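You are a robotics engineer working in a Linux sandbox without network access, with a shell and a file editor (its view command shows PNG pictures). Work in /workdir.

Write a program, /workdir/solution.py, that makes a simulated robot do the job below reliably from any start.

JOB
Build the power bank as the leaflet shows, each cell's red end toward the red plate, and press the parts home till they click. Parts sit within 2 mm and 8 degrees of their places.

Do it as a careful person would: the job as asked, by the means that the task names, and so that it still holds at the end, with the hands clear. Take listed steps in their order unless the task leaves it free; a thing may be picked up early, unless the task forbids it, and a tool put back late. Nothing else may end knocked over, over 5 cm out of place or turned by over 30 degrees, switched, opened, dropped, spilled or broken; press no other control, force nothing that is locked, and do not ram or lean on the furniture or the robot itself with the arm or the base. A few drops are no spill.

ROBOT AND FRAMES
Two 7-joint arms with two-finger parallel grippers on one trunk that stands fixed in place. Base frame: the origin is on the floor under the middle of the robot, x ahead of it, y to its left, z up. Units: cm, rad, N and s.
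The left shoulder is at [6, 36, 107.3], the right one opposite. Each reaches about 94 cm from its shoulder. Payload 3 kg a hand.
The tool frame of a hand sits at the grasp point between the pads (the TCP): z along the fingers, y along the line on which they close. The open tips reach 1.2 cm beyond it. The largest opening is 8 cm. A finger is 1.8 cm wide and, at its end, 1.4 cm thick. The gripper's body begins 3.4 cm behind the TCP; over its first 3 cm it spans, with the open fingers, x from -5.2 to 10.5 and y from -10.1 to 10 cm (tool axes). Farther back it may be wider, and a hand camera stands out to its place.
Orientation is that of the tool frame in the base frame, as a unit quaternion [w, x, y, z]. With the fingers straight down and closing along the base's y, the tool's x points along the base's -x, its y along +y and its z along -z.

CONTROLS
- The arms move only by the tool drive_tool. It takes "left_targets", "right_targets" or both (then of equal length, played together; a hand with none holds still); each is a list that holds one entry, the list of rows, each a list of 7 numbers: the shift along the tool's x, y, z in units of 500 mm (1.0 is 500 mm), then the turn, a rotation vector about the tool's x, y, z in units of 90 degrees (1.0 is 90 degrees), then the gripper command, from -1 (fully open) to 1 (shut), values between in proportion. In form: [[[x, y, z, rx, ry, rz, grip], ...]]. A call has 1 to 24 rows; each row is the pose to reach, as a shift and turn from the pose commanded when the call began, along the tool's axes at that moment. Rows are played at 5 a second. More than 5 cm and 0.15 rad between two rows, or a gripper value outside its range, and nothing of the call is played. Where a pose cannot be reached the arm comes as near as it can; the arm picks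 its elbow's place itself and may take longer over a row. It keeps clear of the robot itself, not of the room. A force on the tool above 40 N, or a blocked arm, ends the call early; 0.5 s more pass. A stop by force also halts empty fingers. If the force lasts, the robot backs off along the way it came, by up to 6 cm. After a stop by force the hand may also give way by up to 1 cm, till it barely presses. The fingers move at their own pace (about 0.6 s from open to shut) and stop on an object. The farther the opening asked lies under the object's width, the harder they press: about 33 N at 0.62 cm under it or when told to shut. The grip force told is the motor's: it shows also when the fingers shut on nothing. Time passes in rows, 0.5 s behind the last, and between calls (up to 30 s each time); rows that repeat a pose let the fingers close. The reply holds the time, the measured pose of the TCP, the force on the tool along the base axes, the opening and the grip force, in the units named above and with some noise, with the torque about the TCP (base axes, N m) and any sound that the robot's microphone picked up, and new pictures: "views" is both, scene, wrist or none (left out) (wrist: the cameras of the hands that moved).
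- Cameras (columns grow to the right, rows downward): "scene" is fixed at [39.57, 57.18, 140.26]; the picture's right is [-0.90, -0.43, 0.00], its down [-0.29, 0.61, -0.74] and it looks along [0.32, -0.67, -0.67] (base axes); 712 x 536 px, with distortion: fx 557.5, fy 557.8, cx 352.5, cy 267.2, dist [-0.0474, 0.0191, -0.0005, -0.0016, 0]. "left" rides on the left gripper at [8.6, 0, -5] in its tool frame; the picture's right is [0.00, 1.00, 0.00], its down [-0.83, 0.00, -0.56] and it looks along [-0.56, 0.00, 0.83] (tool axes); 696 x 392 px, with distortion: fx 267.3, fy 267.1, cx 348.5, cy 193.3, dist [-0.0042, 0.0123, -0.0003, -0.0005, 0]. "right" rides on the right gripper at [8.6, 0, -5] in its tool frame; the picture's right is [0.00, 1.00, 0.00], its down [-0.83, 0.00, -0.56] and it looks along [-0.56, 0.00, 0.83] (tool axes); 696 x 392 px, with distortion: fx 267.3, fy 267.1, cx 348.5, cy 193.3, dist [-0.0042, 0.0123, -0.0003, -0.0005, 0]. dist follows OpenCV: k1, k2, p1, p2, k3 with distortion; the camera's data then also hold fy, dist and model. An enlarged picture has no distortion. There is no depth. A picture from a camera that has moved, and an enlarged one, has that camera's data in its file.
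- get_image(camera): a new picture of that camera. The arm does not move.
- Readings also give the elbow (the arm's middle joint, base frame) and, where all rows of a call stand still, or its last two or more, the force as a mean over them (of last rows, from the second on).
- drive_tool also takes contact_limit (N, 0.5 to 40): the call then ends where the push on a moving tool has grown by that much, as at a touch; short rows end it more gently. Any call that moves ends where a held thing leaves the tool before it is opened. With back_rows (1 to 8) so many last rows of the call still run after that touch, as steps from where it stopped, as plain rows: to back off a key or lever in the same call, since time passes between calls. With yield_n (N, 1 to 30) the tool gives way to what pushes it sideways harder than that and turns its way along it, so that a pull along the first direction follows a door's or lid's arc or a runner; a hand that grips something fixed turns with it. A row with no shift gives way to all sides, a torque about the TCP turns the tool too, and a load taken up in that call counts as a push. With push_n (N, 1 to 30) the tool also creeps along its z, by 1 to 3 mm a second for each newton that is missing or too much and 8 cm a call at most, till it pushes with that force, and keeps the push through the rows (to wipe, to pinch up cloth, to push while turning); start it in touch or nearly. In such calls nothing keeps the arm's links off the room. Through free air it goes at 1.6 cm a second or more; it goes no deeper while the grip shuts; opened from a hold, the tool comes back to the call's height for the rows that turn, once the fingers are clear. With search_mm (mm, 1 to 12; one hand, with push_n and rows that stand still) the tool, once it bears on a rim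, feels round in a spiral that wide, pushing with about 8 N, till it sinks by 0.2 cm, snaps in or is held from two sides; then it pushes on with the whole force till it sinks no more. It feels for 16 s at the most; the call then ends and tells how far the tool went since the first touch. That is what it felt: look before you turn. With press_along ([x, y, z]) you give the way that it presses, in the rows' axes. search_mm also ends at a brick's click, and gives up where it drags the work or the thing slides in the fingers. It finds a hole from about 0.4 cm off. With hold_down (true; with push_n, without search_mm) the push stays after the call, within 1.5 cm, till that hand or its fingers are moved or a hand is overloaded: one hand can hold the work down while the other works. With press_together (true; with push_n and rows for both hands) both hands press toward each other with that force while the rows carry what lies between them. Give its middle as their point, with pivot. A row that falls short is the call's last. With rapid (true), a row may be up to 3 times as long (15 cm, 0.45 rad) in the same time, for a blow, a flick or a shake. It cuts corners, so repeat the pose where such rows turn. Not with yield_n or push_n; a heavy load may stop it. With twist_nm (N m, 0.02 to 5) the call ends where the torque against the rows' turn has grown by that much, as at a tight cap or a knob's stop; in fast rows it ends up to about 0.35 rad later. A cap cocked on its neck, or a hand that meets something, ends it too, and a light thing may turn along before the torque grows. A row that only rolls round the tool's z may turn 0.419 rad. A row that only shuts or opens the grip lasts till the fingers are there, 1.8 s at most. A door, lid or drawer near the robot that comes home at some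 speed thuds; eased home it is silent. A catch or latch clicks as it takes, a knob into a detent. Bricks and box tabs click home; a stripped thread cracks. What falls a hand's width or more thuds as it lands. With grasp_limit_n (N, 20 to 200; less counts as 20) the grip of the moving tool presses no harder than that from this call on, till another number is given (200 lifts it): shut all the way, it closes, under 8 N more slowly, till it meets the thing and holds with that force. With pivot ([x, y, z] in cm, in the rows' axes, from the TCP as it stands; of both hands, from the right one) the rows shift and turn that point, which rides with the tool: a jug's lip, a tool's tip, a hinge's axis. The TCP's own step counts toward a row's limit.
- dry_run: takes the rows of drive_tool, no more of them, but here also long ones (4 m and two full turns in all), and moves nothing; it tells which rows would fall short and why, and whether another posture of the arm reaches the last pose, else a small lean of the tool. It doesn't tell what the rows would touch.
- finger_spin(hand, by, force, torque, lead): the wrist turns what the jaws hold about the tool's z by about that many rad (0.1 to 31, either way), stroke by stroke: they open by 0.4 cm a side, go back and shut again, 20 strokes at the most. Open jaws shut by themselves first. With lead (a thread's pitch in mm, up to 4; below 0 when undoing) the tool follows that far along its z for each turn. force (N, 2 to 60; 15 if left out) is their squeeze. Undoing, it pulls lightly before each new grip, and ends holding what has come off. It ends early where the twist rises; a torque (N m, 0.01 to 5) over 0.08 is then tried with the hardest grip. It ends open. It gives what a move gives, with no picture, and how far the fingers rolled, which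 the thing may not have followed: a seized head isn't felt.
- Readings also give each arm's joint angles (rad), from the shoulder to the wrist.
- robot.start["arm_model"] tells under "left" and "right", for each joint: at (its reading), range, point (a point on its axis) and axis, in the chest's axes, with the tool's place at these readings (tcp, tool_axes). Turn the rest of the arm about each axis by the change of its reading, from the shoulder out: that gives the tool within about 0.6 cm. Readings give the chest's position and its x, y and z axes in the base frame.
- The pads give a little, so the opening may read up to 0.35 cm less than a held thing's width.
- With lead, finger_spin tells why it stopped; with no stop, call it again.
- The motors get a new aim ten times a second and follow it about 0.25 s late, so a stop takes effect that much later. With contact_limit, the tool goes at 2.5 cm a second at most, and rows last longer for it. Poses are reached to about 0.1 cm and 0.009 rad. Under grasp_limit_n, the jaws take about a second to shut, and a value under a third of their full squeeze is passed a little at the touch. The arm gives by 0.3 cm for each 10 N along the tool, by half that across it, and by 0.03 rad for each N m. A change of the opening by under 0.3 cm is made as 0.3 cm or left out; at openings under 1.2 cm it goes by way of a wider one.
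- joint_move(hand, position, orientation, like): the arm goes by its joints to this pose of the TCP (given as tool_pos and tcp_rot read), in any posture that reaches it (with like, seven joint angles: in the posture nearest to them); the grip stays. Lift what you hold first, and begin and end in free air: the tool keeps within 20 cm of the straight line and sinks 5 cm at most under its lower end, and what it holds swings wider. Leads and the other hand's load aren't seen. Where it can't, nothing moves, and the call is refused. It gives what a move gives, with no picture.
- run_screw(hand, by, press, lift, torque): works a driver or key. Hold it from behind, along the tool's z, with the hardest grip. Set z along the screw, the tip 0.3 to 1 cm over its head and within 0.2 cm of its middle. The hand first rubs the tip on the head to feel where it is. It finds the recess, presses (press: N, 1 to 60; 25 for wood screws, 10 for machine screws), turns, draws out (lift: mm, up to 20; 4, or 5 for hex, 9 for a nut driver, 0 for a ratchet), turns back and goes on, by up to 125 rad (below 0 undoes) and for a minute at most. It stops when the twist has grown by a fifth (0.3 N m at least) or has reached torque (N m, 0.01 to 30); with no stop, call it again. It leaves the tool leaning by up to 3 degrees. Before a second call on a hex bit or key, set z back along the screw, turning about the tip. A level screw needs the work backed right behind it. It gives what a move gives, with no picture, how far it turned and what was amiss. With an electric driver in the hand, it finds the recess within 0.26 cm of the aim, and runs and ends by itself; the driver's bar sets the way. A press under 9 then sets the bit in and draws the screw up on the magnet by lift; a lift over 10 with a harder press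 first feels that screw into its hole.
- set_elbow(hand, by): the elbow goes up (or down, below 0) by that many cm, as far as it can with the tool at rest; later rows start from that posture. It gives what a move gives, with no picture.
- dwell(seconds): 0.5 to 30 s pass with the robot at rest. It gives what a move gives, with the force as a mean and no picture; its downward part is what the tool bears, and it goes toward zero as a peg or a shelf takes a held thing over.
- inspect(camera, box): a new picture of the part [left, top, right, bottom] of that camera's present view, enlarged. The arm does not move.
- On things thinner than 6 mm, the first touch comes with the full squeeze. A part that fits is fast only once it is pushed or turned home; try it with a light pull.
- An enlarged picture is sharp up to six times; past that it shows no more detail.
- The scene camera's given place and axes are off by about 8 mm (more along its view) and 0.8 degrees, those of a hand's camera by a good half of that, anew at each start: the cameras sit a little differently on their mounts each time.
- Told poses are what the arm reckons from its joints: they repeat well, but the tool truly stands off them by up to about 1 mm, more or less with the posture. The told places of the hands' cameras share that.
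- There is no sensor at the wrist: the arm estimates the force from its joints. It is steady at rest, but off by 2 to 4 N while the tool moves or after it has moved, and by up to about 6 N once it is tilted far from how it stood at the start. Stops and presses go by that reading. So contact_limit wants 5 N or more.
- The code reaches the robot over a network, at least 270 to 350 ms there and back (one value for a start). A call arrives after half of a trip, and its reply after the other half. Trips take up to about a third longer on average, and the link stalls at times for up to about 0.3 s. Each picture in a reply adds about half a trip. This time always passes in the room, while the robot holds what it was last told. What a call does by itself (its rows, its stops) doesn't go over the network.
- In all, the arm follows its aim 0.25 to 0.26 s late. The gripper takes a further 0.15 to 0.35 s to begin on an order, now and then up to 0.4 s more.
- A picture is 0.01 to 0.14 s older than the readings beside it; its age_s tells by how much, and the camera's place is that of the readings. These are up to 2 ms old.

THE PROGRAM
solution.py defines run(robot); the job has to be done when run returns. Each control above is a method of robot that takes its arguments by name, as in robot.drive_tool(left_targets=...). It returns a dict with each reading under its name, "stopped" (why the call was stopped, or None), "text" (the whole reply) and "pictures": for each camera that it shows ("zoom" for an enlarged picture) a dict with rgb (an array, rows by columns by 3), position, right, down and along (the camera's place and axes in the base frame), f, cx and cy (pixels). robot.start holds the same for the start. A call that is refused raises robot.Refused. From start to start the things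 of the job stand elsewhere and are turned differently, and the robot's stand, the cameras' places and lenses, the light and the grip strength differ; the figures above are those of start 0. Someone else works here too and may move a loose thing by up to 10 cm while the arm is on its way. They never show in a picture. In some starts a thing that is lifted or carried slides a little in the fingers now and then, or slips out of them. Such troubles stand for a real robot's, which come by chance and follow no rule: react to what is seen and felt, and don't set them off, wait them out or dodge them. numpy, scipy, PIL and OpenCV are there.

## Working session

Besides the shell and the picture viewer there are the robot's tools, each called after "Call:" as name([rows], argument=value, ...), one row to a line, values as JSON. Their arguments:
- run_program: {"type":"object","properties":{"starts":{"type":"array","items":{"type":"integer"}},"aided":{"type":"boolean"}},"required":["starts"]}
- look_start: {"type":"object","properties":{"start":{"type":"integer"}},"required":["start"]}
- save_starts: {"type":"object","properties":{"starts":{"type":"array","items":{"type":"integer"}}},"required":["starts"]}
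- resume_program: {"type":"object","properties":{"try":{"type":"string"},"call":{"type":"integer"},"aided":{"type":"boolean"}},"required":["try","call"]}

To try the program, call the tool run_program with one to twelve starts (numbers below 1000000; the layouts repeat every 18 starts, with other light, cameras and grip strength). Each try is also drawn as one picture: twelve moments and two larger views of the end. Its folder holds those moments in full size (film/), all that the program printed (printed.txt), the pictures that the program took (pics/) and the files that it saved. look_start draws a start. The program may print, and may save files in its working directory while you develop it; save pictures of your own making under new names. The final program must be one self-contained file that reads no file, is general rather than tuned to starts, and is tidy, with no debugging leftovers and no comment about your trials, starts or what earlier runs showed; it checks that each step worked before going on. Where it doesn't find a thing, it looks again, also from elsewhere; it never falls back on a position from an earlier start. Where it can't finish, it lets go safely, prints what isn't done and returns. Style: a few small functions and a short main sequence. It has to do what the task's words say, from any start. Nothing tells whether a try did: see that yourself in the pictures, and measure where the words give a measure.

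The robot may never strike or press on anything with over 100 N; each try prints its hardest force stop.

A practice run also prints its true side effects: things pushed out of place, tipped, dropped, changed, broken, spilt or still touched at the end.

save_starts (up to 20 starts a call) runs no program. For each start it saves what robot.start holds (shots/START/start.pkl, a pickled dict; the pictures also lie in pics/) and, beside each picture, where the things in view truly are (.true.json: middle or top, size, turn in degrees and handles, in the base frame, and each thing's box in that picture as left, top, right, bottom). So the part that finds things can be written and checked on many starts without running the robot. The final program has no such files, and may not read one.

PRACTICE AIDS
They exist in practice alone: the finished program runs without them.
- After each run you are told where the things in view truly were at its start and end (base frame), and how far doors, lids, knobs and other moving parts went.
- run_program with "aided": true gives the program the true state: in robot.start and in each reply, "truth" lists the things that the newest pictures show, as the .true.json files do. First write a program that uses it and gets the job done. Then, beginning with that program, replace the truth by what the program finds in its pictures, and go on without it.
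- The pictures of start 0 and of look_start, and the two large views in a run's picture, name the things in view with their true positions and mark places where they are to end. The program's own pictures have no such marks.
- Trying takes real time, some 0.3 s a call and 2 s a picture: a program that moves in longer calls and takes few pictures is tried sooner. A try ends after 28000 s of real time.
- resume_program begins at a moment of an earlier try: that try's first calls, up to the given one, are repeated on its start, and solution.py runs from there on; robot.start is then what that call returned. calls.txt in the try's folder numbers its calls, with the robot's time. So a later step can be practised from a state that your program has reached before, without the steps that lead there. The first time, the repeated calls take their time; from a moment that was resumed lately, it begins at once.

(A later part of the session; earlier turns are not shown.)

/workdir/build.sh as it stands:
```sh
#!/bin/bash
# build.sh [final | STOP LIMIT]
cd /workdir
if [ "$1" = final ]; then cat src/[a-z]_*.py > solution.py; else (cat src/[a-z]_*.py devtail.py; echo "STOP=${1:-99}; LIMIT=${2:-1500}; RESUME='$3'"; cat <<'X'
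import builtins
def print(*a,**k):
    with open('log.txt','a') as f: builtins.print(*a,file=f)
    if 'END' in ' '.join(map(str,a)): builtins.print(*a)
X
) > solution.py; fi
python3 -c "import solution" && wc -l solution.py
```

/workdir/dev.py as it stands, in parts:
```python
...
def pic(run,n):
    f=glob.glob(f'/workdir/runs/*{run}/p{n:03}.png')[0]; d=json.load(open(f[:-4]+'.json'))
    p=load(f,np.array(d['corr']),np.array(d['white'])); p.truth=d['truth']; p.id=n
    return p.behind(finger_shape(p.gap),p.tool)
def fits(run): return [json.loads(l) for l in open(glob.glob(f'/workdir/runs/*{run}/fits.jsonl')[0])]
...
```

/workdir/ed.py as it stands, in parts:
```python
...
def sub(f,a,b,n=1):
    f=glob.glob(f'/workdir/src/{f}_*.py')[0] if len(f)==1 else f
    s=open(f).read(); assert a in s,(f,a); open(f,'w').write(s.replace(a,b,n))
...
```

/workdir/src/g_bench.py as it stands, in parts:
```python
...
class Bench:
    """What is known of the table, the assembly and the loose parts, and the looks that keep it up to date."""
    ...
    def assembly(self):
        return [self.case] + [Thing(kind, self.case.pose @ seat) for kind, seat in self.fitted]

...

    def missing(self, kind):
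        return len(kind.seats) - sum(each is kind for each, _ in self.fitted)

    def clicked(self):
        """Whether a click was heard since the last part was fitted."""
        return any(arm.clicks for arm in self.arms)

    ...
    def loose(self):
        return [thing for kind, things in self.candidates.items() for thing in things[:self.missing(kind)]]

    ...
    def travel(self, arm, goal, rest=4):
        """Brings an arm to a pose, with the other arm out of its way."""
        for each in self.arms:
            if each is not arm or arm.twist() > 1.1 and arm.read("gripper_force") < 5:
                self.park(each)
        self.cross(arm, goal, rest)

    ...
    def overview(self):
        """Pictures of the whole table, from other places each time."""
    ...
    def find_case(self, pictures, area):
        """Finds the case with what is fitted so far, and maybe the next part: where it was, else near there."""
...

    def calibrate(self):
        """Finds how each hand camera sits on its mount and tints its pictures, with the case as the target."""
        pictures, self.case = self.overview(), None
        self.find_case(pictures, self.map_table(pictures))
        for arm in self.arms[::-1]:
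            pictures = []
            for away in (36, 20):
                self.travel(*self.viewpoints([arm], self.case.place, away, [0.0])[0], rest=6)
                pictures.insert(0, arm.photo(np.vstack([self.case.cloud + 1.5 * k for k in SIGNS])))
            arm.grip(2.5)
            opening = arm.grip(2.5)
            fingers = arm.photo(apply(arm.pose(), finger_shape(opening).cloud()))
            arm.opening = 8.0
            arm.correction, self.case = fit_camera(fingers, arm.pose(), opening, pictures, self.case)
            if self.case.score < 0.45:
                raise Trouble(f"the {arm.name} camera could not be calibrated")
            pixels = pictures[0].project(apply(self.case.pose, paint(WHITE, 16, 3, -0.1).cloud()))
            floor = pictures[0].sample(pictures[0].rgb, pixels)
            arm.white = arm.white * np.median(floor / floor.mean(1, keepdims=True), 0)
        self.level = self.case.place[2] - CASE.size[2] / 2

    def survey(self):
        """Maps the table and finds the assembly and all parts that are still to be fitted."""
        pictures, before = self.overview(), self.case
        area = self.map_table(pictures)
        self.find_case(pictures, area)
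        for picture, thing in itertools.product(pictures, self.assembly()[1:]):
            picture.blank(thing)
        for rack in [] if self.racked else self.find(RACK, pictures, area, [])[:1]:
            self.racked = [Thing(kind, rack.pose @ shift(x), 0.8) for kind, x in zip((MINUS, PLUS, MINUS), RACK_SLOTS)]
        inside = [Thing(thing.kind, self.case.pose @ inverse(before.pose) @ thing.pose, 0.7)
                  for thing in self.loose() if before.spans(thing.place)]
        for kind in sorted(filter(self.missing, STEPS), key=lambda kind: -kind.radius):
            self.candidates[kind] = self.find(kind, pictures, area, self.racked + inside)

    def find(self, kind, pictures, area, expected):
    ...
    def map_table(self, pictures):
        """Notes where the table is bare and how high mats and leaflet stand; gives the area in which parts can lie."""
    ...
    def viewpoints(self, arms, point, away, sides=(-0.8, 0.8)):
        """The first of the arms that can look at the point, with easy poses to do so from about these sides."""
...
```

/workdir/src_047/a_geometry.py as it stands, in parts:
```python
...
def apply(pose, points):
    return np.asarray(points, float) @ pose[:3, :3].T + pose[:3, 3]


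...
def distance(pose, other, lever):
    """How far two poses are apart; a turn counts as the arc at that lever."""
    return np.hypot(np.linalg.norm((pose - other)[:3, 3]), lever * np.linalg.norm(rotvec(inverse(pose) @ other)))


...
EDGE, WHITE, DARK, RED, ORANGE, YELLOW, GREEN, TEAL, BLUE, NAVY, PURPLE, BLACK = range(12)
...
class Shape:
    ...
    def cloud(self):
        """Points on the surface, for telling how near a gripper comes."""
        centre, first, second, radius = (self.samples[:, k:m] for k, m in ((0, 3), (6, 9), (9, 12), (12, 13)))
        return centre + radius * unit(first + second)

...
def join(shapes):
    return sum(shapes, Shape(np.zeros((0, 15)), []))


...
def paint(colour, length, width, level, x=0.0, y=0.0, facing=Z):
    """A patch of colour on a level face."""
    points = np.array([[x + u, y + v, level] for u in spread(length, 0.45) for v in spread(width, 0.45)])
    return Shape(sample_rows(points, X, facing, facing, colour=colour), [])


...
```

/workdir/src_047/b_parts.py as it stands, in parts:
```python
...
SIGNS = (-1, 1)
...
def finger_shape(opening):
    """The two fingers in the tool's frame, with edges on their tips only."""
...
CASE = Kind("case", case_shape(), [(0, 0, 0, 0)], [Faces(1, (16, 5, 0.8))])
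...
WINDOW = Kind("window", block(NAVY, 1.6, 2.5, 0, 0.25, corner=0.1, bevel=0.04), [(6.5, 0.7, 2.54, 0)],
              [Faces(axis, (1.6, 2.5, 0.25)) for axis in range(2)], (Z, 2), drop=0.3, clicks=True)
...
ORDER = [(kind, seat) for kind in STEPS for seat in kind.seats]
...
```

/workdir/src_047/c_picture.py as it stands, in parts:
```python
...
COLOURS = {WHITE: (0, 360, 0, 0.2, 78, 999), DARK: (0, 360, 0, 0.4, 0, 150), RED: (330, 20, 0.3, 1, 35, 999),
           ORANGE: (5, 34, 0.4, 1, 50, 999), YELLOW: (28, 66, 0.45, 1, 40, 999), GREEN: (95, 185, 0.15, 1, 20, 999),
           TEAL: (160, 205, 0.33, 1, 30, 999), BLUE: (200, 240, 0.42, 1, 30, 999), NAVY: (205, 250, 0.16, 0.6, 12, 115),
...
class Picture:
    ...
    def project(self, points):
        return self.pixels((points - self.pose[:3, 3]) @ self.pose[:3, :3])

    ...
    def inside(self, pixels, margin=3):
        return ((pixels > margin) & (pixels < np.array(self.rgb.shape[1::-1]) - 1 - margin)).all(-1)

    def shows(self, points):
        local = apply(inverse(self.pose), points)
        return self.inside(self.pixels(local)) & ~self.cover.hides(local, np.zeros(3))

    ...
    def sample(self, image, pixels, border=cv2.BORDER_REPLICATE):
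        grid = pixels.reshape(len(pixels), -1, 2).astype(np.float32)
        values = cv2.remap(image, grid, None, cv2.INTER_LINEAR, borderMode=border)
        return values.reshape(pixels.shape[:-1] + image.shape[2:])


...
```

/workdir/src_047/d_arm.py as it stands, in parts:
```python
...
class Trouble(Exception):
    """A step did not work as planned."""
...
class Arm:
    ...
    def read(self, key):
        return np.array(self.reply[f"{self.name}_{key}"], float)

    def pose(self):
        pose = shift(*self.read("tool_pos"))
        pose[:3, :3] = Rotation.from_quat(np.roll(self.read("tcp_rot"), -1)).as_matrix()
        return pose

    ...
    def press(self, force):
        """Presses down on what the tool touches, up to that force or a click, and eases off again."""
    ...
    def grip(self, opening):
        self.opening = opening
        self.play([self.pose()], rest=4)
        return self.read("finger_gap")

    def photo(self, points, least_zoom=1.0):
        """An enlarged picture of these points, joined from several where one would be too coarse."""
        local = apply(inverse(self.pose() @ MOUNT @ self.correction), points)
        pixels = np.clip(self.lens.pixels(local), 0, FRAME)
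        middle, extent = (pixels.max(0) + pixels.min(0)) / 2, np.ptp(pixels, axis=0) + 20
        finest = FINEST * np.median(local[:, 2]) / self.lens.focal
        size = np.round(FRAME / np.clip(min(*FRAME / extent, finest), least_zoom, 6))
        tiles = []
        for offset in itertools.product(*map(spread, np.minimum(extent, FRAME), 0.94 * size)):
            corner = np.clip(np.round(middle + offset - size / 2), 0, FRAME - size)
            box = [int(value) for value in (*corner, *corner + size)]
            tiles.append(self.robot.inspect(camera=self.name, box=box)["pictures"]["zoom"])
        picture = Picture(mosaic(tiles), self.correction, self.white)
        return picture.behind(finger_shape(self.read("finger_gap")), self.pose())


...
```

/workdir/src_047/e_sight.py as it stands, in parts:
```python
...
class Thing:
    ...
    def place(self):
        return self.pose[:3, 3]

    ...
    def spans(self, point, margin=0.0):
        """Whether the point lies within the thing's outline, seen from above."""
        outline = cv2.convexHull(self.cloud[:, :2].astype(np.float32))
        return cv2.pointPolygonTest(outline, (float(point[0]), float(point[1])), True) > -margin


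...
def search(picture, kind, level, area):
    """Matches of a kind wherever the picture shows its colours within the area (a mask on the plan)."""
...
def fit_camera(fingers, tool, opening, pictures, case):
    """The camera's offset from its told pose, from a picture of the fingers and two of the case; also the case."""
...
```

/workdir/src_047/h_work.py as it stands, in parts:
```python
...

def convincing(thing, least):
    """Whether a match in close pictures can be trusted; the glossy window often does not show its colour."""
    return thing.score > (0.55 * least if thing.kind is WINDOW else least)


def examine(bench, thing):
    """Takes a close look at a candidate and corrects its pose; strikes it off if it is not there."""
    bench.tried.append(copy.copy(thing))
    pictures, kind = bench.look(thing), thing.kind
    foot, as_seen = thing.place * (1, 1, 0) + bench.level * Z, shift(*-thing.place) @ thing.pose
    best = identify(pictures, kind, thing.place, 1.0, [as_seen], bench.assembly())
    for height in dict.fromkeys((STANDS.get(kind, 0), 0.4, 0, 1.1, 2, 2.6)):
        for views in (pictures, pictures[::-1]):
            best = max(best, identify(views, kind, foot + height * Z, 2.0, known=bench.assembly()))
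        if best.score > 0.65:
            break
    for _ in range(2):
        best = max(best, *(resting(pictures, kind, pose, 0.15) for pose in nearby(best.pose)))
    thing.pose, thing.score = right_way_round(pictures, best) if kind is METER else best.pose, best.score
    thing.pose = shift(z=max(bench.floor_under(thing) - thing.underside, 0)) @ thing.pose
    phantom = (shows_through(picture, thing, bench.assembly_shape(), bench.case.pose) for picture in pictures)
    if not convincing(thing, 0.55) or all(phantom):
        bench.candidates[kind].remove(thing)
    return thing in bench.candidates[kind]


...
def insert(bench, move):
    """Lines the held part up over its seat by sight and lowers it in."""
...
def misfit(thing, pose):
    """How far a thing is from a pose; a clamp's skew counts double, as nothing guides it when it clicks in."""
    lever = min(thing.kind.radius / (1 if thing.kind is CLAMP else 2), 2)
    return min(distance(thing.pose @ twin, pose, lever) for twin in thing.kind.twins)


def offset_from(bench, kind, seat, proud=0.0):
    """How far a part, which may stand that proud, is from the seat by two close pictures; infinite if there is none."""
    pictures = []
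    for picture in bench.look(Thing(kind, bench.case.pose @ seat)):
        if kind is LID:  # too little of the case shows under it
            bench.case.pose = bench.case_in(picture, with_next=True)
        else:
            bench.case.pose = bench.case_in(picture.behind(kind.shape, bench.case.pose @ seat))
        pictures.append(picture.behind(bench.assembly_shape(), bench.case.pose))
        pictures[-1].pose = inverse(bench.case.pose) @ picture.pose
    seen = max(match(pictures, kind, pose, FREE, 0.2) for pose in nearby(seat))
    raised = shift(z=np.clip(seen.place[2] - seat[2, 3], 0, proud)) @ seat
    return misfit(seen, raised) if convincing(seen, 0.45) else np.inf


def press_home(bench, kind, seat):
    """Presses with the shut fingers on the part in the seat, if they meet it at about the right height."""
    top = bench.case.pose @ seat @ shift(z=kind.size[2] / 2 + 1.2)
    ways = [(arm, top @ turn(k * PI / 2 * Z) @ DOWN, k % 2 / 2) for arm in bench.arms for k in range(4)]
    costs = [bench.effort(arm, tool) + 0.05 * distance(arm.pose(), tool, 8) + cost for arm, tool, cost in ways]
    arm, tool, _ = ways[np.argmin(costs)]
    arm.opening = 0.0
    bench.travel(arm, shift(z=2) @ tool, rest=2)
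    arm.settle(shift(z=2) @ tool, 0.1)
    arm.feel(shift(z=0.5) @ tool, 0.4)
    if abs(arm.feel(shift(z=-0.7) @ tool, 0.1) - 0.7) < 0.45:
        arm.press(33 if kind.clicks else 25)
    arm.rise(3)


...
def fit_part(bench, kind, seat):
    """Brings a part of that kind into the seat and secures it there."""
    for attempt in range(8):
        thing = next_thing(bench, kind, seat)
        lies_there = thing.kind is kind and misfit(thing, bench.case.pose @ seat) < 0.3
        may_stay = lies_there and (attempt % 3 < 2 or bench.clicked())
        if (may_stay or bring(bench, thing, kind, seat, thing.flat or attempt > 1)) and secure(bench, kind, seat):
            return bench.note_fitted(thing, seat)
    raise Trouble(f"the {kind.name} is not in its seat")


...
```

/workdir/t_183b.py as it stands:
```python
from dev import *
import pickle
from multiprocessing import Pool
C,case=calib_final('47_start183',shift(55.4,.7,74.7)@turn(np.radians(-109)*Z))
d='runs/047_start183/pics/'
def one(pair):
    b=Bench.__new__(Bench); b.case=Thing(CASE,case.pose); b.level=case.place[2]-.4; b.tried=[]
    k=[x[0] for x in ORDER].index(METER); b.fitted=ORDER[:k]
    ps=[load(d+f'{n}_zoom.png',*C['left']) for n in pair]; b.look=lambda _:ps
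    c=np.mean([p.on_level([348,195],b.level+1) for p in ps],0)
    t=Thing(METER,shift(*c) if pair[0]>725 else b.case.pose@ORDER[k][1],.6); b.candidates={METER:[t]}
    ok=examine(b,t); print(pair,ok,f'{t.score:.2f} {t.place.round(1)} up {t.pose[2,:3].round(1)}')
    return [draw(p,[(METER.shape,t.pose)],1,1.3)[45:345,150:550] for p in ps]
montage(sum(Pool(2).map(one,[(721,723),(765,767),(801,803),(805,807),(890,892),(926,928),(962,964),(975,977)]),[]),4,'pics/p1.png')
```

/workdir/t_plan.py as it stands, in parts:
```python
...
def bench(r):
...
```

```bash
cd /workdir && python3 - <<'E'
from ed import *
import re
s=open('src/g_bench.py').read()
a,b=s.index('    def calibrate(self):'),s.index('    def survey(self):')
s=s[:a]+'''    def calibrate(self):
        """Finds the case and the table's height; till then the brightest things in sight count as white."""
        pictures, self.case = self.overview(), None
        for arm, own in zip(self.arms, (pictures[:2], pictures[2:])):
            colours = np.vstack([cv2.blur(picture.rgb, (5, 5)).reshape(-1, 3) for picture in own])
            arm.take_for_white(colours[colours.min(1) >= np.percentile(colours.min(1), 99)], own)
        self.find_case(pictures, self.map_table(pictures))
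        for arm in self.arms[::-1]:
            self.calibrate_camera(arm)
        self.level = self.case.place[2] - CASE.size[2] / 2

    def calibrate_camera(self, arm):
        """Finds how a hand camera sits on its mount and tints its pictures, with the case as the target."""
        pictures = []
        for away in (36, 20):
            self.travel(*self.viewpoints([arm], self.case.place, away, [0.0])[0], rest=6)
            pictures.insert(0, arm.photo(np.vstack([self.case.cloud + 1.5 * k for k in SIGNS])))
        arm.grip(2.5)
        opening = arm.grip(2.5)
        fingers = arm.photo(apply(arm.pose(), finger_shape(opening).cloud()))
        arm.opening = 8.0
        correction, case = fit_camera(fingers, arm.pose(), opening, pictures, self.case)
        if case.score < 0.45:
            raise Trouble(f"the {arm.name} camera could not be calibrated")
        arm.correction, self.case = correction, case
        floor = pictures[0].project(apply(case.pose, paint(WHITE, 16, 3, -0.1).cloud()))
        arm.take_for_white(pictures[0].sample(pictures[0].rgb, floor))

'''+s[b:]
open('src/g_bench.py','w').write(s)
sub('d','''    def photo(self, points, least_zoom=1.0):''','''    def take_for_white(self, colours, pictures=()):
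        """Balances these pictures and all later ones so that the colours come out white."""
        tint = np.median(colours / colours.mean(1, keepdims=True), 0)
        self.white = self.white * tint
        for picture in pictures:
            picture.rgb /= tint

    def photo(self, points, least_zoom=1.0):''')
sub('g','''                  for thing in self.loose() if before.spans(thing.place)]
''','''                  for thing in self.loose() if before.spans(thing.place)]
        if self.tried:  # the part that was lost may sit in its seat
            inside.append(self.next_in_seat(0.59))
''')
sub('g','''    def missing(self, kind):''','''    def next_in_seat(self, score=1.0):
        kind, seat = ORDER[len(self.fitted)]
        return Thing(kind, self.case.pose @ seat, score)

    def missing(self, kind):''')
sub('h','''    if not convincing(thing, 0.55) or all(phantom):
''','''    if not convincing(thing, in_seat(bench, thing)) or all(phantom):
''')
sub('h','''def convincing(thing, least):
    """Whether a match in close pictures can be trusted; the glossy window often does not show its colour."""
    return thing.score > (0.55 * least if thing.kind is WINDOW else least)
''','''def convincing(thing, seated):
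    """Whether a match in close pictures can be trusted; seats are shady, and gloss often hides the window's colour."""
    return thing.score > (0.43 if seated else 0.58) * (0.55 if thing.kind is WINDOW else 1)


def in_seat(bench, thing):
    """Whether the thing is the next part and lies in its seat."""
    wanted = bench.next_in_seat()
    return thing.kind is wanted.kind and misfit(thing, wanted.pose) < 0.3
''')
sub('h','convincing(seen, 0.45)','convincing(seen, True)')
sub('h','''        lies_there = thing.kind is kind and misfit(thing, bench.case.pose @ seat) < 0.3
        may_stay = lies_there and (attempt % 3 < 2 or bench.clicked())
''','''        may_stay = in_seat(bench, thing) and (attempt % 3 < 2 or bench.clicked())
''')
sub('h','arm.press(33 if','arm.press(35 if')
sub('c','ORANGE: (5, 34,','ORANGE: (5, 37,')
E
./build.sh 99 4500; awk 'length>120' src/*.py; python3 t_183b.py | tail -8; cat t_exa.py
```

```text
1773 solution.py
(765, 767) False 0.56 [69.3 53.9 76.6] up [0. 1. 0.]
(801, 803) False 0.55 [67.8 55.1 75.6] up [-1. -0.  0.]
(890, 892) False 0.54 [70.2 55.5 75. ] up [-1. -0. -0.]
(962, 964) False 0.51 [69.1 54.3 76.3] up [-1.  0.  0.]
(721, 723) True 0.53 [53.8 -5.6 75.7] up [ 0. -0.  1.]
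(805, 807) False 0.53 [69.1 54.7 75.9] up [-1.  -0.1  0.1]
(926, 928) False 0.50 [69.8 55.2 75.4] up [-1.  -0.  -0.1]
(975, 977) False 0.52 [69.8 55.3 75.5] up [-1. -0. -0.]
# replays examine on logged pictures: t_exa.py KINDWORD RUNGLOB...
from dev import *
from multiprocessing import Pool
import sys,re
def one(a):
    run,f,lv=a; P=[pic(run,n) for n in f['pics']]; k=KINDS[f['kind']]; t=Thing(k,np.array(f['before']))
    b=Bench.__new__(Bench); b.level=lv; b.look=lambda _:P; b.case=Thing(CASE,np.array(f['case'])); b.fitted=[(KINDS[k],np.array(s)) for k,s in f['fitted']]; b.candidates={k:[t]}; b.tried=[]
    examine(b,t); c=[x['centre'] for x in P[1].truth if k.name.split()[0] in x['name'] and np.linalg.norm(x['centre']-t.place)<1]
    return f"{run[-6:].replace('tart','')}:{P[0].id}",t.score,np.linalg.norm(t.place-c[0]) if c else np.nan,np.degrees(np.arccos(abs(t.pose[2,:3]).max())),match(P,k,t.pose@turn(PI*Y),LEVEL).score,t.pose[:3,2]@np.array(f['pose'])[:3,2]
J=[]
for g in sys.argv[2:]:
    for r in sorted(glob.glob(f'runs/{g}*')):
        run=r.split('/')[-1][1:]; lv=float(re.search(r'level (\S+)',open(r+'/log.txt').read())[1])
        J+=[(run,f,lv) for f in fits(run) if f['tag'].startswith('examine') and sys.argv[1] in f['kind']]
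with Pool(2) as p: R=p.map(one,J)
s,e,t,fl,same=np.array([r[1:] for r in R]).T
if 'meter' in sys.argv[1]: print('margin',' '.join(f'{r[0]}={r[1]-r[4]:.2f}' for r in sorted(R,key=lambda r:r[1]-r[4])[:9]),'changed',(same<0).sum())
print(len(R),'score',np.percentile(s,[0,10,50]),'err',np.nanpercentile(e,[50,90,100]),'tilt',np.percentile(t,[50,90,100]))
print(' '.join(f'{r[0]}={r[1]:.2f}/{r[2]:.2f}' for r in sorted(R,key=lambda r:r[1]) if .2<r[1]<.72))
```

```bash
cd /workdir && cat > t_empty.py <<'E'
from dev import *
from multiprocessing import Pool
import sys,re,collections
def one(a):
    run,f,lv=a; P=[pic(run,n) for n in f['pics']]
    b=Bench.__new__(Bench); b.level=lv; b.look=lambda _:P; b.case=Thing(CASE,np.array(f['case'])); b.fitted=ORDER[:len(f['fitted'])+1]; b.tried=[]
    t=b.next_in_seat(.59); b.candidates={t.kind:[t]}; s=t.pose
    if np.mean([p.shows(t.cloud[::5]) for p in P])<.85: return None
    ok=examine(b,t)
    return t.kind.name+str(len(b.fitted)),f"{run[-3:]}:{P[0].id}",ok,t.score,misfit(t,s),distance(t.pose,s,0)
J=[]
for r in sorted(glob.glob('runs/045*')):
    run=r.split('/')[-1][1:]; lv=float(re.search(r'level (\S+)',open(r+'/log.txt').read())[1])
    J+=list({len(f['fitted']):(run,f,lv) for f in fits(run) if f['tag']=='seated' and len(f['fitted'])<16}.values())
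D=collections.defaultdict(list)
for r in Pool(2).map(one,J,1):
    if r: D[r[0]].append(r)
for k,v in D.items(): print(k,' '.join(f"{'PASS' if r[2] else ''}{r[3]:.2f}/{r[4]:.1f}/{r[5]:.1f}" for r in v))
E
time python3 t_empty.py
```

```text
cell6 0.59/2.3/2.3 0.60/2.2/2.2 0.57/2.3/2.3 PASS0.58/2.2/2.2 0.51/2.2/2.2 0.54/2.3/2.3 0.61/2.2/2.2 0.57/2.2/2.2
cell8 0.53/5.9/2.3 0.62/2.3/2.3 PASS0.58/2.2/2.2 PASS0.75/2.2/2.2 0.58/2.3/2.3 0.51/2.1/2.1 0.43/2.0/2.0 0.53/2.3/2.3
switch12 0.28/1.2/1.2 0.26/1.9/1.9 0.27/1.7/1.7 0.25/1.3/1.0 0.26/2.0/2.0 0.25/1.9/1.7 0.29/1.5/1.5
meter13 0.50/3.0/2.8 0.44/3.0/2.7 0.39/3.0/2.8 0.49/2.9/2.6 0.39/3.0/2.7 0.49/2.5/2.0 0.50/2.9/2.7
button15 0.00/3.2/3.2 0.04/0.2/0.2 0.04/0.1/0.1 0.03/0.3/0.3 0.04/0.1/0.1 0.00/2.8/2.8 0.05/0.4/0.4
window16 0.39/0.1/0.1 0.30/0.2/0.2 0.34/0.1/0.1 0.21/2.5/2.5 0.32/0.1/0.1 0.26/0.4/0.4 0.38/0.1/0.1
real	1m16.242s
user	2m22.018s
sys	0m2.543s
```

```bash
cd /workdir && python3 - <<'E'
from ed import *
sub('h','''def in_seat(bench, thing):
    """Whether the thing is the next part and lies in its seat."""
    wanted = bench.next_in_seat()
    return thing.kind is wanted.kind and misfit(thing, wanted.pose) < 0.3
''','''def is_among(thing, others, tolerance):
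    """Whether one of the others is of the thing's kind and has about its pose."""
    return any(other.kind is thing.kind and misfit(thing, other.pose) < tolerance for other in others)
''')
sub('h','''    if not convincing(thing, in_seat(bench, thing)) or all(phantom):
''','''    seated = is_among(thing, [bench.next_in_seat()], 1.2)
    if not convincing(thing, seated) or all(phantom) or is_among(thing, bench.assembly(), 1.0):
''')
sub('h','may_stay = in_seat(bench, thing) and','may_stay = is_among(thing, [bench.next_in_seat()], 0.3) and')
E
python3 t_empty.py; grep -n "def distance" -A4 src/a_geometry.py
```

```text
cell6 0.59/2.3/2.3 0.60/2.2/2.2 0.57/2.3/2.3 0.58/2.2/2.2 0.51/2.2/2.2 0.54/2.3/2.3 0.61/2.2/2.2 0.57/2.2/2.2
cell8 0.53/5.9/2.3 0.62/2.3/2.3 0.58/2.2/2.2 0.75/2.2/2.2 0.58/2.3/2.3 0.51/2.1/2.1 0.43/2.0/2.0 0.53/2.3/2.3
switch12 0.28/1.2/1.2 0.26/1.9/1.9 0.27/1.7/1.7 0.25/1.3/1.0 0.26/2.0/2.0 0.25/1.9/1.7 0.29/1.5/1.5
meter13 0.50/3.0/2.8 0.44/3.0/2.7 0.39/3.0/2.8 0.49/2.9/2.6 0.39/3.0/2.7 0.49/2.5/2.0 0.50/2.9/2.7
button15 0.00/3.2/3.2 0.04/0.2/0.2 0.04/0.1/0.1 0.03/0.3/0.3 0.04/0.1/0.1 0.00/2.8/2.8 0.05/0.4/0.4
window16 0.39/0.1/0.1 0.30/0.2/0.2 0.34/0.1/0.1 0.21/2.5/2.5 0.32/0.1/0.1 0.26/0.4/0.4 0.38/0.1/0.1
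50:def distance(pose, other, lever):
51-    """How far two poses are apart; a turn counts as the arc at that lever."""
52-    return np.hypot(np.linalg.norm((pose - other)[:3, 3]), lever * np.linalg.norm(rotvec(inverse(pose) @ other)))
53-
54-
```

```bash
cd /workdir && ./build.sh 99 4500; awk 'length>120' src/*.py; cp -r src src_048
```

```text
1773 solution.py
```

Call:
run_program(starts=[182,183,184,185,186,187,188,189])

```text
start 182: the program ran to its end; ended at 1809 s after 720 calls; force stops 0; side effects: none; picture: runs/048_start182/film.png
truly, at the start (base frame, cm): power bank case middle [59.7, -0.3, 74.2], turned 103.0 degrees; minus plate middle [68.5, 24.0, 75.2], turned -84.0 degrees; plus plate middle [68.9, 19.8, 75.2], turned -84.0 degrees; minus plate middle [69.3, 15.7, 75.2], turned -84.0 degrees; cell cradle middle [77.4, -3.0, 74.4], turned -75.0 degrees; lithium cell middle [49.3, 33.1, 74.7], turned 72.0 degrees; lithium cell middle [61.2, 31.9, 74.7], turned -41.0 degrees; cell cradle middle [51.5, 1.8, 74.4], turned 6.0 degrees; lithium cell middle [60.7, 24.6, 75.1], turned -25.0 degrees; lithium cell middle [47.9, 9.0, 75.0], turned 63.0 degrees; control board middle [60.1, -18.9, 75.5], turned -83.0 degrees; cell clamp middle [77.2, 7.6, 74.4], turned 21.0 degrees; cell clamp middle [70.4, -0.5, 74.4], turned -147.0 degrees; charge meter middle [67.5, -6.1, 74.5], turned 13.0 degrees; switch block middle [79.0, -23.6, 74.3], turned -165.0 degrees; power bank lid middle [49.4, -13.9, 74.7], turned -75.0 degrees
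truly, at the end (base frame, cm): power bank case middle [59.6, -0.6, 74.2], turned 104.0 degrees; minus plate middle [58.4, 4.4, 75.0], turned -76.0 degrees; plus plate middle [60.1, -2.3, 75.0], turned 103.0 degrees; minus plate middle [61.7, -9.0, 75.0], turned 104.0 degrees; cell cradle middle [60.9, -5.6, 74.6], turned -76.0 degrees; lithium cell middle [58.2, 0.8, 75.1], turned -76.0 degrees; lithium cell middle [59.8, -5.8, 75.1], turned 104.0 degrees; cell cradle middle [59.2, 1.0, 74.6], turned 104.0 degrees; lithium cell middle [60.3, 1.3, 75.1], turned -76.0 degrees; lithium cell middle [61.9, -5.3, 75.1], turned 103.0 degrees; control board middle [57.9, 6.5, 74.6], turned 104.0 degrees; cell clamp middle [59.2, 1.0, 75.7], turned -77.0 degrees; cell clamp middle [60.9, -5.6, 75.7], turned -76.0 degrees; charge meter middle [57.5, 5.6, 75.3], turned 105.0 degrees; switch block middle [59.3, 6.1, 75.3], turned 105.0 degrees; power bank lid middle [59.6, -0.6, 75.6], turned 104.0 degrees
[1809|1948] END fitted 17 MB 437

start 183: the program ran to its end; ended at 2089 s after 831 calls; force stops 0; side effects: none; picture: runs/048_start183/film.png
truly, at the start (base frame, cm): power bank case middle [55.4, 0.7, 74.7], turned -109.0 degrees; minus plate middle [64.7, 26.4, 75.6], turned -95.0 degrees; plus plate middle [64.4, 22.2, 75.6], turned -95.0 degrees; minus plate middle [64.1, 18.0, 75.6], turned -95.0 degrees; cell cradle middle [77.8, 27.2, 74.8], turned 158.0 degrees; lithium cell middle [42.6, 29.8, 75.6], turned 100.0 degrees; lithium cell middle [48.1, 14.6, 75.4], turned 75.0 degrees; cell cradle middle [45.4, 5.7, 74.8], turned 45.0 degrees; lithium cell middle [63.8, 33.5, 75.2], turned 25.0 degrees; lithium cell middle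 [68.0, 7.2, 75.2], turned 86.0 degrees; control board middle [48.1, -15.1, 75.9], turned -95.0 degrees; cell clamp middle [57.3, 35.8, 74.8], turned -6.0 degrees; cell clamp middle [64.6, -4.2, 74.8], turned -74.0 degrees; charge meter middle [63.7, -17.3, 75.3], turned 8.0 degrees; switch block middle [60.6, -23.6, 75.2], turned 178.0 degrees; power bank lid middle [39.4, -11.1, 75.2], turned -91.0 degrees
truly, at the end (base frame, cm): power bank case middle [55.4, 0.4, 74.7], turned -108.0 degrees; minus plate middle [53.8, -4.4, 75.4], turned -108.0 degrees; plus plate middle [55.9, 2.2, 75.4], turned -108.0 degrees; minus plate middle [58.0, 8.7, 75.4], turned -108.0 degrees; cell cradle middle [57.0, 5.4, 75.0], turned 72.0 degrees; lithium cell middle [56.0, 5.8, 75.5], turned -108.0 degrees; lithium cell middle [53.9, -0.7, 75.6], turned 72.0 degrees; cell cradle middle [54.8, -1.3, 75.1], turned 72.0 degrees; lithium cell middle [58.0, 5.1, 75.5], turned -108.0 degrees; lithium cell middle [56.0, -1.4, 75.6], turned 72.0 degrees; cell clamp middle [57.0, 5.4, 76.1], turned -104.0 degrees; cell clamp middle [54.9, -1.1, 76.2], turned -106.0 degrees; charge meter middle [53.9, -5.9, 75.7], turned -106.0 degrees; power bank lid middle [55.4, 0.4, 76.1], turned -108.0 degrees; meter window middle [54.0, -6.0, 77.1], turned 70.0 degrees; button cap middle [51.9, -5.3, 77.1], turned -93.0 degrees
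[2089|2273] END fitted 17 MB 446

start 184: the program ran to its end; ended at 1862 s after 789 calls; force stops 0; side effects: none; picture: runs/048_start184/film.png
truly, at the start (base frame, cm): power bank case middle [56.2, 4.3, 75.0], turned 3.0 degrees; minus plate middle [57.4, 22.3, 76.0], turned -86.0 degrees; plus plate middle [57.7, 18.1, 76.0], turned -86.0 degrees; minus plate middle [58.0, 13.9, 76.0], turned -86.0 degrees; cell cradle middle [52.7, -7.2, 75.2], turned -114.0 degrees; lithium cell middle [31.3, 20.1, 75.8], turned 43.0 degrees; lithium cell middle [54.8, 32.5, 75.5], turned 94.0 degrees; cell cradle middle [43.7, -12.4, 75.2], turned -61.0 degrees; lithium cell middle [36.5, 12.6, 75.9], turned 3.0 degrees; lithium cell middle [52.0, 23.4, 75.9], turned -73.0 degrees; control board middle [48.4, -21.3, 76.3], turned -83.0 degrees; cell clamp middle [39.9, -5.1, 75.2], turned -24.0 degrees; cell clamp middle [59.6, -6.5, 75.2], turned 43.0 degrees; charge meter middle [64.6, -7.1, 75.3], turned 97.0 degrees; switch block middle [43.4, 3.7, 75.1], turned 84.0 degrees; power bank lid middle [36.8, -19.3, 75.5], turned -83.0 degrees
truly, at the end (base frame, cm): power bank case middle [56.1, 4.0, 75.0], turned 1.0 degrees; minus plate middle [61.1, 4.0, 75.8], turned 1.0 degrees; plus plate middle [54.3, 4.0, 75.8], turned -179.0 degrees; minus plate middle [47.4, 3.8, 75.8], turned -179.0 degrees; cell cradle middle [50.9, 3.9, 75.4], turned -179.0 degrees; lithium cell middle [50.9, 2.8, 75.9], turned 1.0 degrees; cell cradle middle [57.7, 4.0, 75.4], turned -179.0 degrees; lithium cell middle [50.9, 4.9, 75.9], turned 1.0 degrees; cell clamp middle [57.7, 4.0, 76.5], turned 1.0 degrees; cell clamp middle [50.9, 3.9, 76.5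], turned -178.0 degrees; charge meter middle [62.6, 4.7, 76.1], turned 2.0 degrees; switch block middle [62.6, 2.8, 76.1], turned 5.0 degrees; power bank lid middle [56.1, 4.0, 76.4], turned 1.0 degrees; meter window middle [62.5, 4.8, 77.4], turned -174.0 degrees; button cap middle [62.6, 2.6, 77.4], turned -91.0 degrees; small phone battery middle [56.2, 51.3, 76.0], turned -85.0 degrees
[1862|2058] END fitted 17 MB 440

start 185: the program ran to its end; ended at 1754 s after 741 calls; force stops 0; side effects: none; picture: runs/048_start185/film.png
truly, at the start (base frame, cm): power bank case middle [62.3, 3.0, 75.4], turned -86.0 degrees; minus plate middle [68.0, 26.9, 76.3], turned -87.0 degrees; plus plate middle [68.2, 22.7, 76.3], turned -87.0 degrees; minus plate middle [68.5, 18.5, 76.3], turned -87.0 degrees; cell cradle middle [52.3, 3.4, 75.5], turned -35.0 degrees; lithium cell middle [72.6, 11.9, 75.9], turned 49.0 degrees; lithium cell middle [55.1, 17.2, 76.3], turned -32.0 degrees; cell cradle middle [54.7, -6.2, 75.5], turned -32.0 degrees; lithium cell middle [66.2, 37.1, 75.9], turned -53.0 degrees; lithium cell middle [48.4, 28.0, 76.3], turned 109.0 degrees; control board middle [60.5, -14.2, 76.6], turned -83.0 degrees; cell clamp middle [75.2, -4.7, 75.5], turned 105.0 degrees; cell clamp middle [69.7, 3.4, 75.5], turned 49.0 degrees; charge meter middle [59.9, -8.5, 75.6], turned 78.0 degrees; switch block middle [76.1, 3.1, 75.5], turned -79.0 degrees; power bank lid middle [46.4, -16.0, 75.9], turned -87.0 degrees
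truly, at the end (base frame, cm): power bank case middle [61.8, 2.8, 75.4], turned -87.0 degrees; minus plate middle [62.1, -2.4, 76.1], turned -87.0 degrees; plus plate middle [61.8, 4.6, 76.1], turned -87.0 degrees; minus plate middle [61.5, 11.4, 76.1], turned -87.0 degrees; cell cradle middle [61.9, 1.1, 75.7], turned -88.0 degrees; lithium cell middle [60.6, 8.0, 76.2], turned -87.0 degrees; lithium cell middle [63.0, 1.2, 76.2], turned 92.0 degrees; cell cradle middle [61.6, 8.0, 75.7], turned -87.0 degrees; lithium cell middle [60.9, 1.1, 76.2], turned 93.0 degrees; lithium cell middle [62.7, 8.0, 76.2], turned -87.0 degrees; control board middle [62.2, -4.4, 75.7], turned -88.0 degrees; cell clamp middle [61.9, 1.1, 76.8], turned 90.0 degrees; cell clamp middle [61.6, 8.0, 76.8], turned 94.0 degrees; charge meter middle [62.7, -3.7, 76.4], turned 93.0 degrees; switch block middle [60.8, -3.8, 76.4], turned -86.0 degrees; power bank lid middle [61.8, 2.8, 76.7], turned -87.0 degrees
[1754|1893] END fitted 17 MB 450

start 186: the program ran to its end; ended at 1797 s after 758 calls; force stops 0; side effects: none; picture: runs/048_start186/film.png
truly, at the start (base frame, cm): power bank case middle [58.9, 1.7, 73.7], turned -89.0 degrees; minus plate middle [67.7, 26.1, 74.7], turned -86.0 degrees; plus plate middle [68.0, 21.9, 74.7], turned -86.0 degrees; minus plate middle [68.2, 17.7, 74.7], turned -86.0 degrees; cell cradle middle [46.6, 6.0, 73.8], turned -90.0 degrees; lithium cell middle [44.5, 26.2, 74.6], turned 96.0 degrees; lithium cell middle [57.1, 36.7, 74.2], turned -15.0 degrees; cell cradle middle [70.2, 8.5, 73.8], turned 167.0 degrees; lithium cell middle [67.6, 36.8, 74.2], turned 6.0 degrees; lithium cell middle [53.6, 30.8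, 74.2], turned -31.0 degrees; control board middle [57.9, -14.3, 75.0], turned -88.0 degrees; cell clamp middle [71.3, -2.0, 73.9], turned 96.0 degrees; cell clamp middle [66.9, 2.8, 73.9], turned -90.0 degrees; charge meter middle [71.2, -3.8, 74.4], turned -83.0 degrees; switch block middle [52.6, 6.4, 73.8], turned 6.0 degrees; power bank lid middle [46.3, -12.7, 74.2], turned -80.0 degrees
truly, at the end (base frame, cm): power bank case middle [59.0, 1.8, 73.7], turned -90.0 degrees; minus plate middle [59.0, -3.3, 74.5], turned -90.0 degrees; plus plate middle [59.0, 3.6, 74.5], turned -90.0 degrees; minus plate middle [58.9, 10.4, 74.5], turned -90.0 degrees; cell cradle middle [59.0, 0.2, 74.0], turned -90.0 degrees; lithium cell middle [58.0, 0.2, 74.6], turned 90.0 degrees; cell cradle middle [59.0, 7.0, 74.0], turned 90.0 degrees; lithium cell middle [60.1, 0.2, 74.6], turned 90.0 degrees; lithium cell middle [57.9, 7.0, 74.6], turned -89.0 degrees; cell clamp middle [59.0, 0.1, 75.2], turned 90.0 degrees; cell clamp middle [59.0, 7.0, 75.2], turned -87.0 degrees; charge meter middle [59.6, -4.7, 74.8], turned 89.0 degrees; switch block middle [57.7, -4.7, 74.8], turned 90.0 degrees; power bank lid middle [59.0, 1.8, 75.0], turned -90.0 degrees; meter window middle [59.7, -4.7, 76.0], turned -91.0 degrees; button cap middle [57.5, -4.7, 76.1], turned -70.0 degrees
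[1797|1970] END fitted 17 MB 441

start 187: the program ran to its end; ended at 1738 s after 735 calls; force stops 0; side effects: none; picture: runs/048_start187/film.png
truly, at the start (base frame, cm): power bank case middle [60.5, -6.1, 75.0], turned -95.0 degrees; minus plate middle [67.5, 18.1, 75.9], turned -92.0 degrees; plus plate middle [67.4, 13.9, 75.9], turned -92.0 degrees; minus plate middle [67.3, 9.8, 75.9], turned -92.0 degrees; cell cradle middle [51.2, -1.4, 75.1], turned 83.0 degrees; lithium cell middle [63.9, 24.6, 75.5], turned -150.0 degrees; lithium cell middle [70.4, 1.1, 75.5], turned 147.0 degrees; cell cradle middle [67.5, -6.5, 75.1], turned -110.0 degrees; lithium cell middle [56.5, 25.5, 75.5], turned 4.0 degrees; lithium cell middle [47.6, 14.8, 75.9], turned 153.0 degrees; control board middle [55.5, -23.1, 76.2], turned -100.0 degrees; cell clamp middle [74.0, -9.0, 75.2], turned 95.0 degrees; cell clamp middle [74.5, -15.8, 75.2], turned 158.0 degrees; charge meter middle [56.5, -1.1, 75.2], turned -91.0 degrees; switch block middle [58.2, -30.5, 75.5], turned -29.0 degrees; power bank lid middle [45.2, -14.7, 75.5], turned -82.0 degrees
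truly, at the end (base frame, cm): power bank case middle [60.7, -6.3, 75.0], turned -95.0 degrees; minus plate middle [60.2, -11.3, 75.7], turned -95.0 degrees; plus plate middle [60.8, -4.5, 75.7], turned -95.0 degrees; minus plate middle [61.4, 2.4, 75.7], turned -95.0 degrees; cell cradle middle [61.1, -1.0, 75.3], turned 85.0 degrees; lithium cell middle [59.5, -7.8, 75.9], turned 85.0 degrees; lithium cell middle [62.2, -1.1, 75.8], turned -95.0 degrees; cell cradle middle [60.5, -7.9, 75.3], turned -95.0 degrees; lithium cell middle [60.0, -0.9, 75.9], turned -95.0 degrees; lithium cell middle [61.6, -7.9, 75.9], turned 86.0 degrees; cell clamp middle [61.1, -1.1, 76.4], turned 85.0 degrees; cell clamp middle [60.5, -7.9, 76.4], turned -94.0 degrees; charge meter middle [60.7, -12.8, 76.1], turned -97.0 degrees; power bank lid middle [60.7, -6.3, 76.3], turned -95.0 degrees; meter window middle [60.8, -12.8, 77.3], turned -94.0 degrees; button cap middle [58.6, -12.6, 77.3], turned -74.0 degrees
[1738|1857] END fitted 17 MB 468

start 188: the program ran to its end; ended at 1668 s after 710 calls; force stops 1, the hardest at 40 N; side effects: none; picture: runs/048_start188/film.png
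truly, at the start (base frame, cm): power bank case middle [52.5, 10.9, 74.5], turned -93.0 degrees; minus plate middle [57.7, 34.1, 75.4], turned -88.0 degrees; plus plate middle [57.9, 29.9, 75.4], turned -88.0 degrees; minus plate middle [58.0, 25.7, 75.4], turned -88.0 degrees; cell cradle middle [63.0, 3.6, 74.6], turned 0.0 degrees; lithium cell middle [60.4, 43.1, 75.0], turned 7.0 degrees; lithium cell middle [64.2, 18.2, 75.0], turned -123.0 degrees; cell cradle middle [41.9, 7.5, 74.6], turned -91.0 degrees; lithium cell middle [51.8, 45.8, 75.0], turned -78.0 degrees; lithium cell middle [36.0, 16.6, 75.0], turned 146.0 degrees; control board middle [50.5, -5.1, 75.7], turned -86.0 degrees; cell clamp middle [67.9, 6.9, 74.7], turned 169.0 degrees; cell clamp middle [61.2, 11.0, 74.7], turned -64.0 degrees; charge meter middle [54.3, -16.3, 74.7], turned -94.0 degrees; switch block middle [40.6, 7.3, 75.0], turned 0.0 degrees; power bank lid middle [37.6, -6.8, 75.0], turned -96.0 degrees
truly, at the end (base frame, cm): power bank case middle [52.3, 10.7, 74.5], turned -94.0 degrees; minus plate middle [52.0, 5.6, 75.2], turned -95.0 degrees; plus plate middle [52.5, 12.4, 75.2], turned -94.0 degrees; minus plate middle [53.0, 19.3, 75.2], turned -94.0 degrees; cell cradle middle [52.7, 15.9, 74.8], turned 86.0 degrees; lithium cell middle [51.1, 9.2, 75.4], turned 86.0 degrees; lithium cell middle [51.6, 15.9, 75.3], turned -94.0 degrees; lithium cell middle [53.8, 15.7, 75.3], turned -94.0 degrees; control board middle [51.8, 3.5, 74.8], turned -94.0 degrees; cell clamp middle [52.7, 15.9, 75.9], turned 86.0 degrees; cell clamp middle [52.2, 9.0, 75.9], turned -93.0 degrees; power bank lid middle [52.3, 10.7, 75.8], turned -94.0 degrees; meter window middle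 [52.5, 4.1, 76.8], turned -94.0 degrees; button cap middle [50.3, 4.3, 76.8], turned -59.0 degrees; cell board middle [47.4, 29.4, 74.6], turned -88.0 degrees; small phone battery middle [59.9, 64.7, 75.4], turned -86.0 degrees
[1668|1855] END fitted 17 MB 426

start 189: the program ran to its end; ended at 1869 s after 778 calls; force stops 0; side effects: none; picture: runs/048_start189/film.png
truly, at the start (base frame, cm): power bank case middle [60.4, -14.7, 75.2], turned -95.0 degrees; minus plate middle [71.8, 10.2, 76.1], turned -95.0 degrees; plus plate middle [71.4, 6.0, 76.1], turned -95.0 degrees; minus plate middle [71.1, 1.8, 76.1], turned -95.0 degrees; cell cradle middle [53.6, -4.6, 75.3], turned 128.0 degrees; lithium cell middle [70.8, 17.8, 75.7], turned -63.0 degrees; lithium cell middle [55.5, 22.4, 75.7], turned 64.0 degrees; cell cradle middle [72.0, -18.1, 75.3], turned 90.0 degrees; lithium cell middle [80.5, 12.6, 75.7], turned 63.0 degrees; lithium cell middle [61.2, 16.0, 75.9], turned 106.0 degrees; control board middle [56.8, -31.3, 76.4], turned -92.0 degrees; cell clamp middle [69.4, -6.0, 75.3], turned -11.0 degrees; cell clamp middle [51.8, -13.2, 75.3], turned -110.0 degrees; charge meter middle [69.9, -12.7, 75.4], turned 86.0 degrees; switch block middle [73.9, -10.8, 75.3], turned 135.0 degrees; power bank lid middle [46.5, -27.0, 75.7], turned -109.0 degrees
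truly, at the end (base frame, cm): power bank case middle [60.3, -14.7, 75.2], turned -95.0 degrees; minus plate middle [59.9, -19.8, 75.9], turned -95.0 degrees; plus plate middle [60.4, -12.9, 76.0], turned -95.0 degrees; minus plate middle [61.0, -6.1, 75.9], turned -95.0 degrees; lithium cell middle [61.3, -16.5, 76.0], turned 85.0 degrees; lithium cell middle [59.7, -9.4, 76.0], turned -95.0 degrees; cell cradle middle [60.8, -9.5, 75.5], turned 85.0 degrees; lithium cell middle [61.9, -9.6, 76.0], turned -94.0 degrees; lithium cell middle [59.1, -16.2, 76.0], turned 85.0 degrees; cell clamp middle [60.7, -9.5, 76.6], turned 86.0 degrees; charge meter middle [60.3, -21.3, 76.2], turned 86.0 degrees; switch block middle [58.4, -21.1, 76.2], turned -95.0 degrees; power bank lid middle [60.3, -14.7, 76.5], turned -96.0 degrees; meter window middle [60.4, -21.3, 77.5], turned -96.0 degrees; button cap middle [58.2, -21.1, 77.5], turned -59.0 degrees; black parts mat middle [62.5, -33.5, 75.3], turned -92.0 degrees
[1869|2067] END fitted 17 MB 422
```

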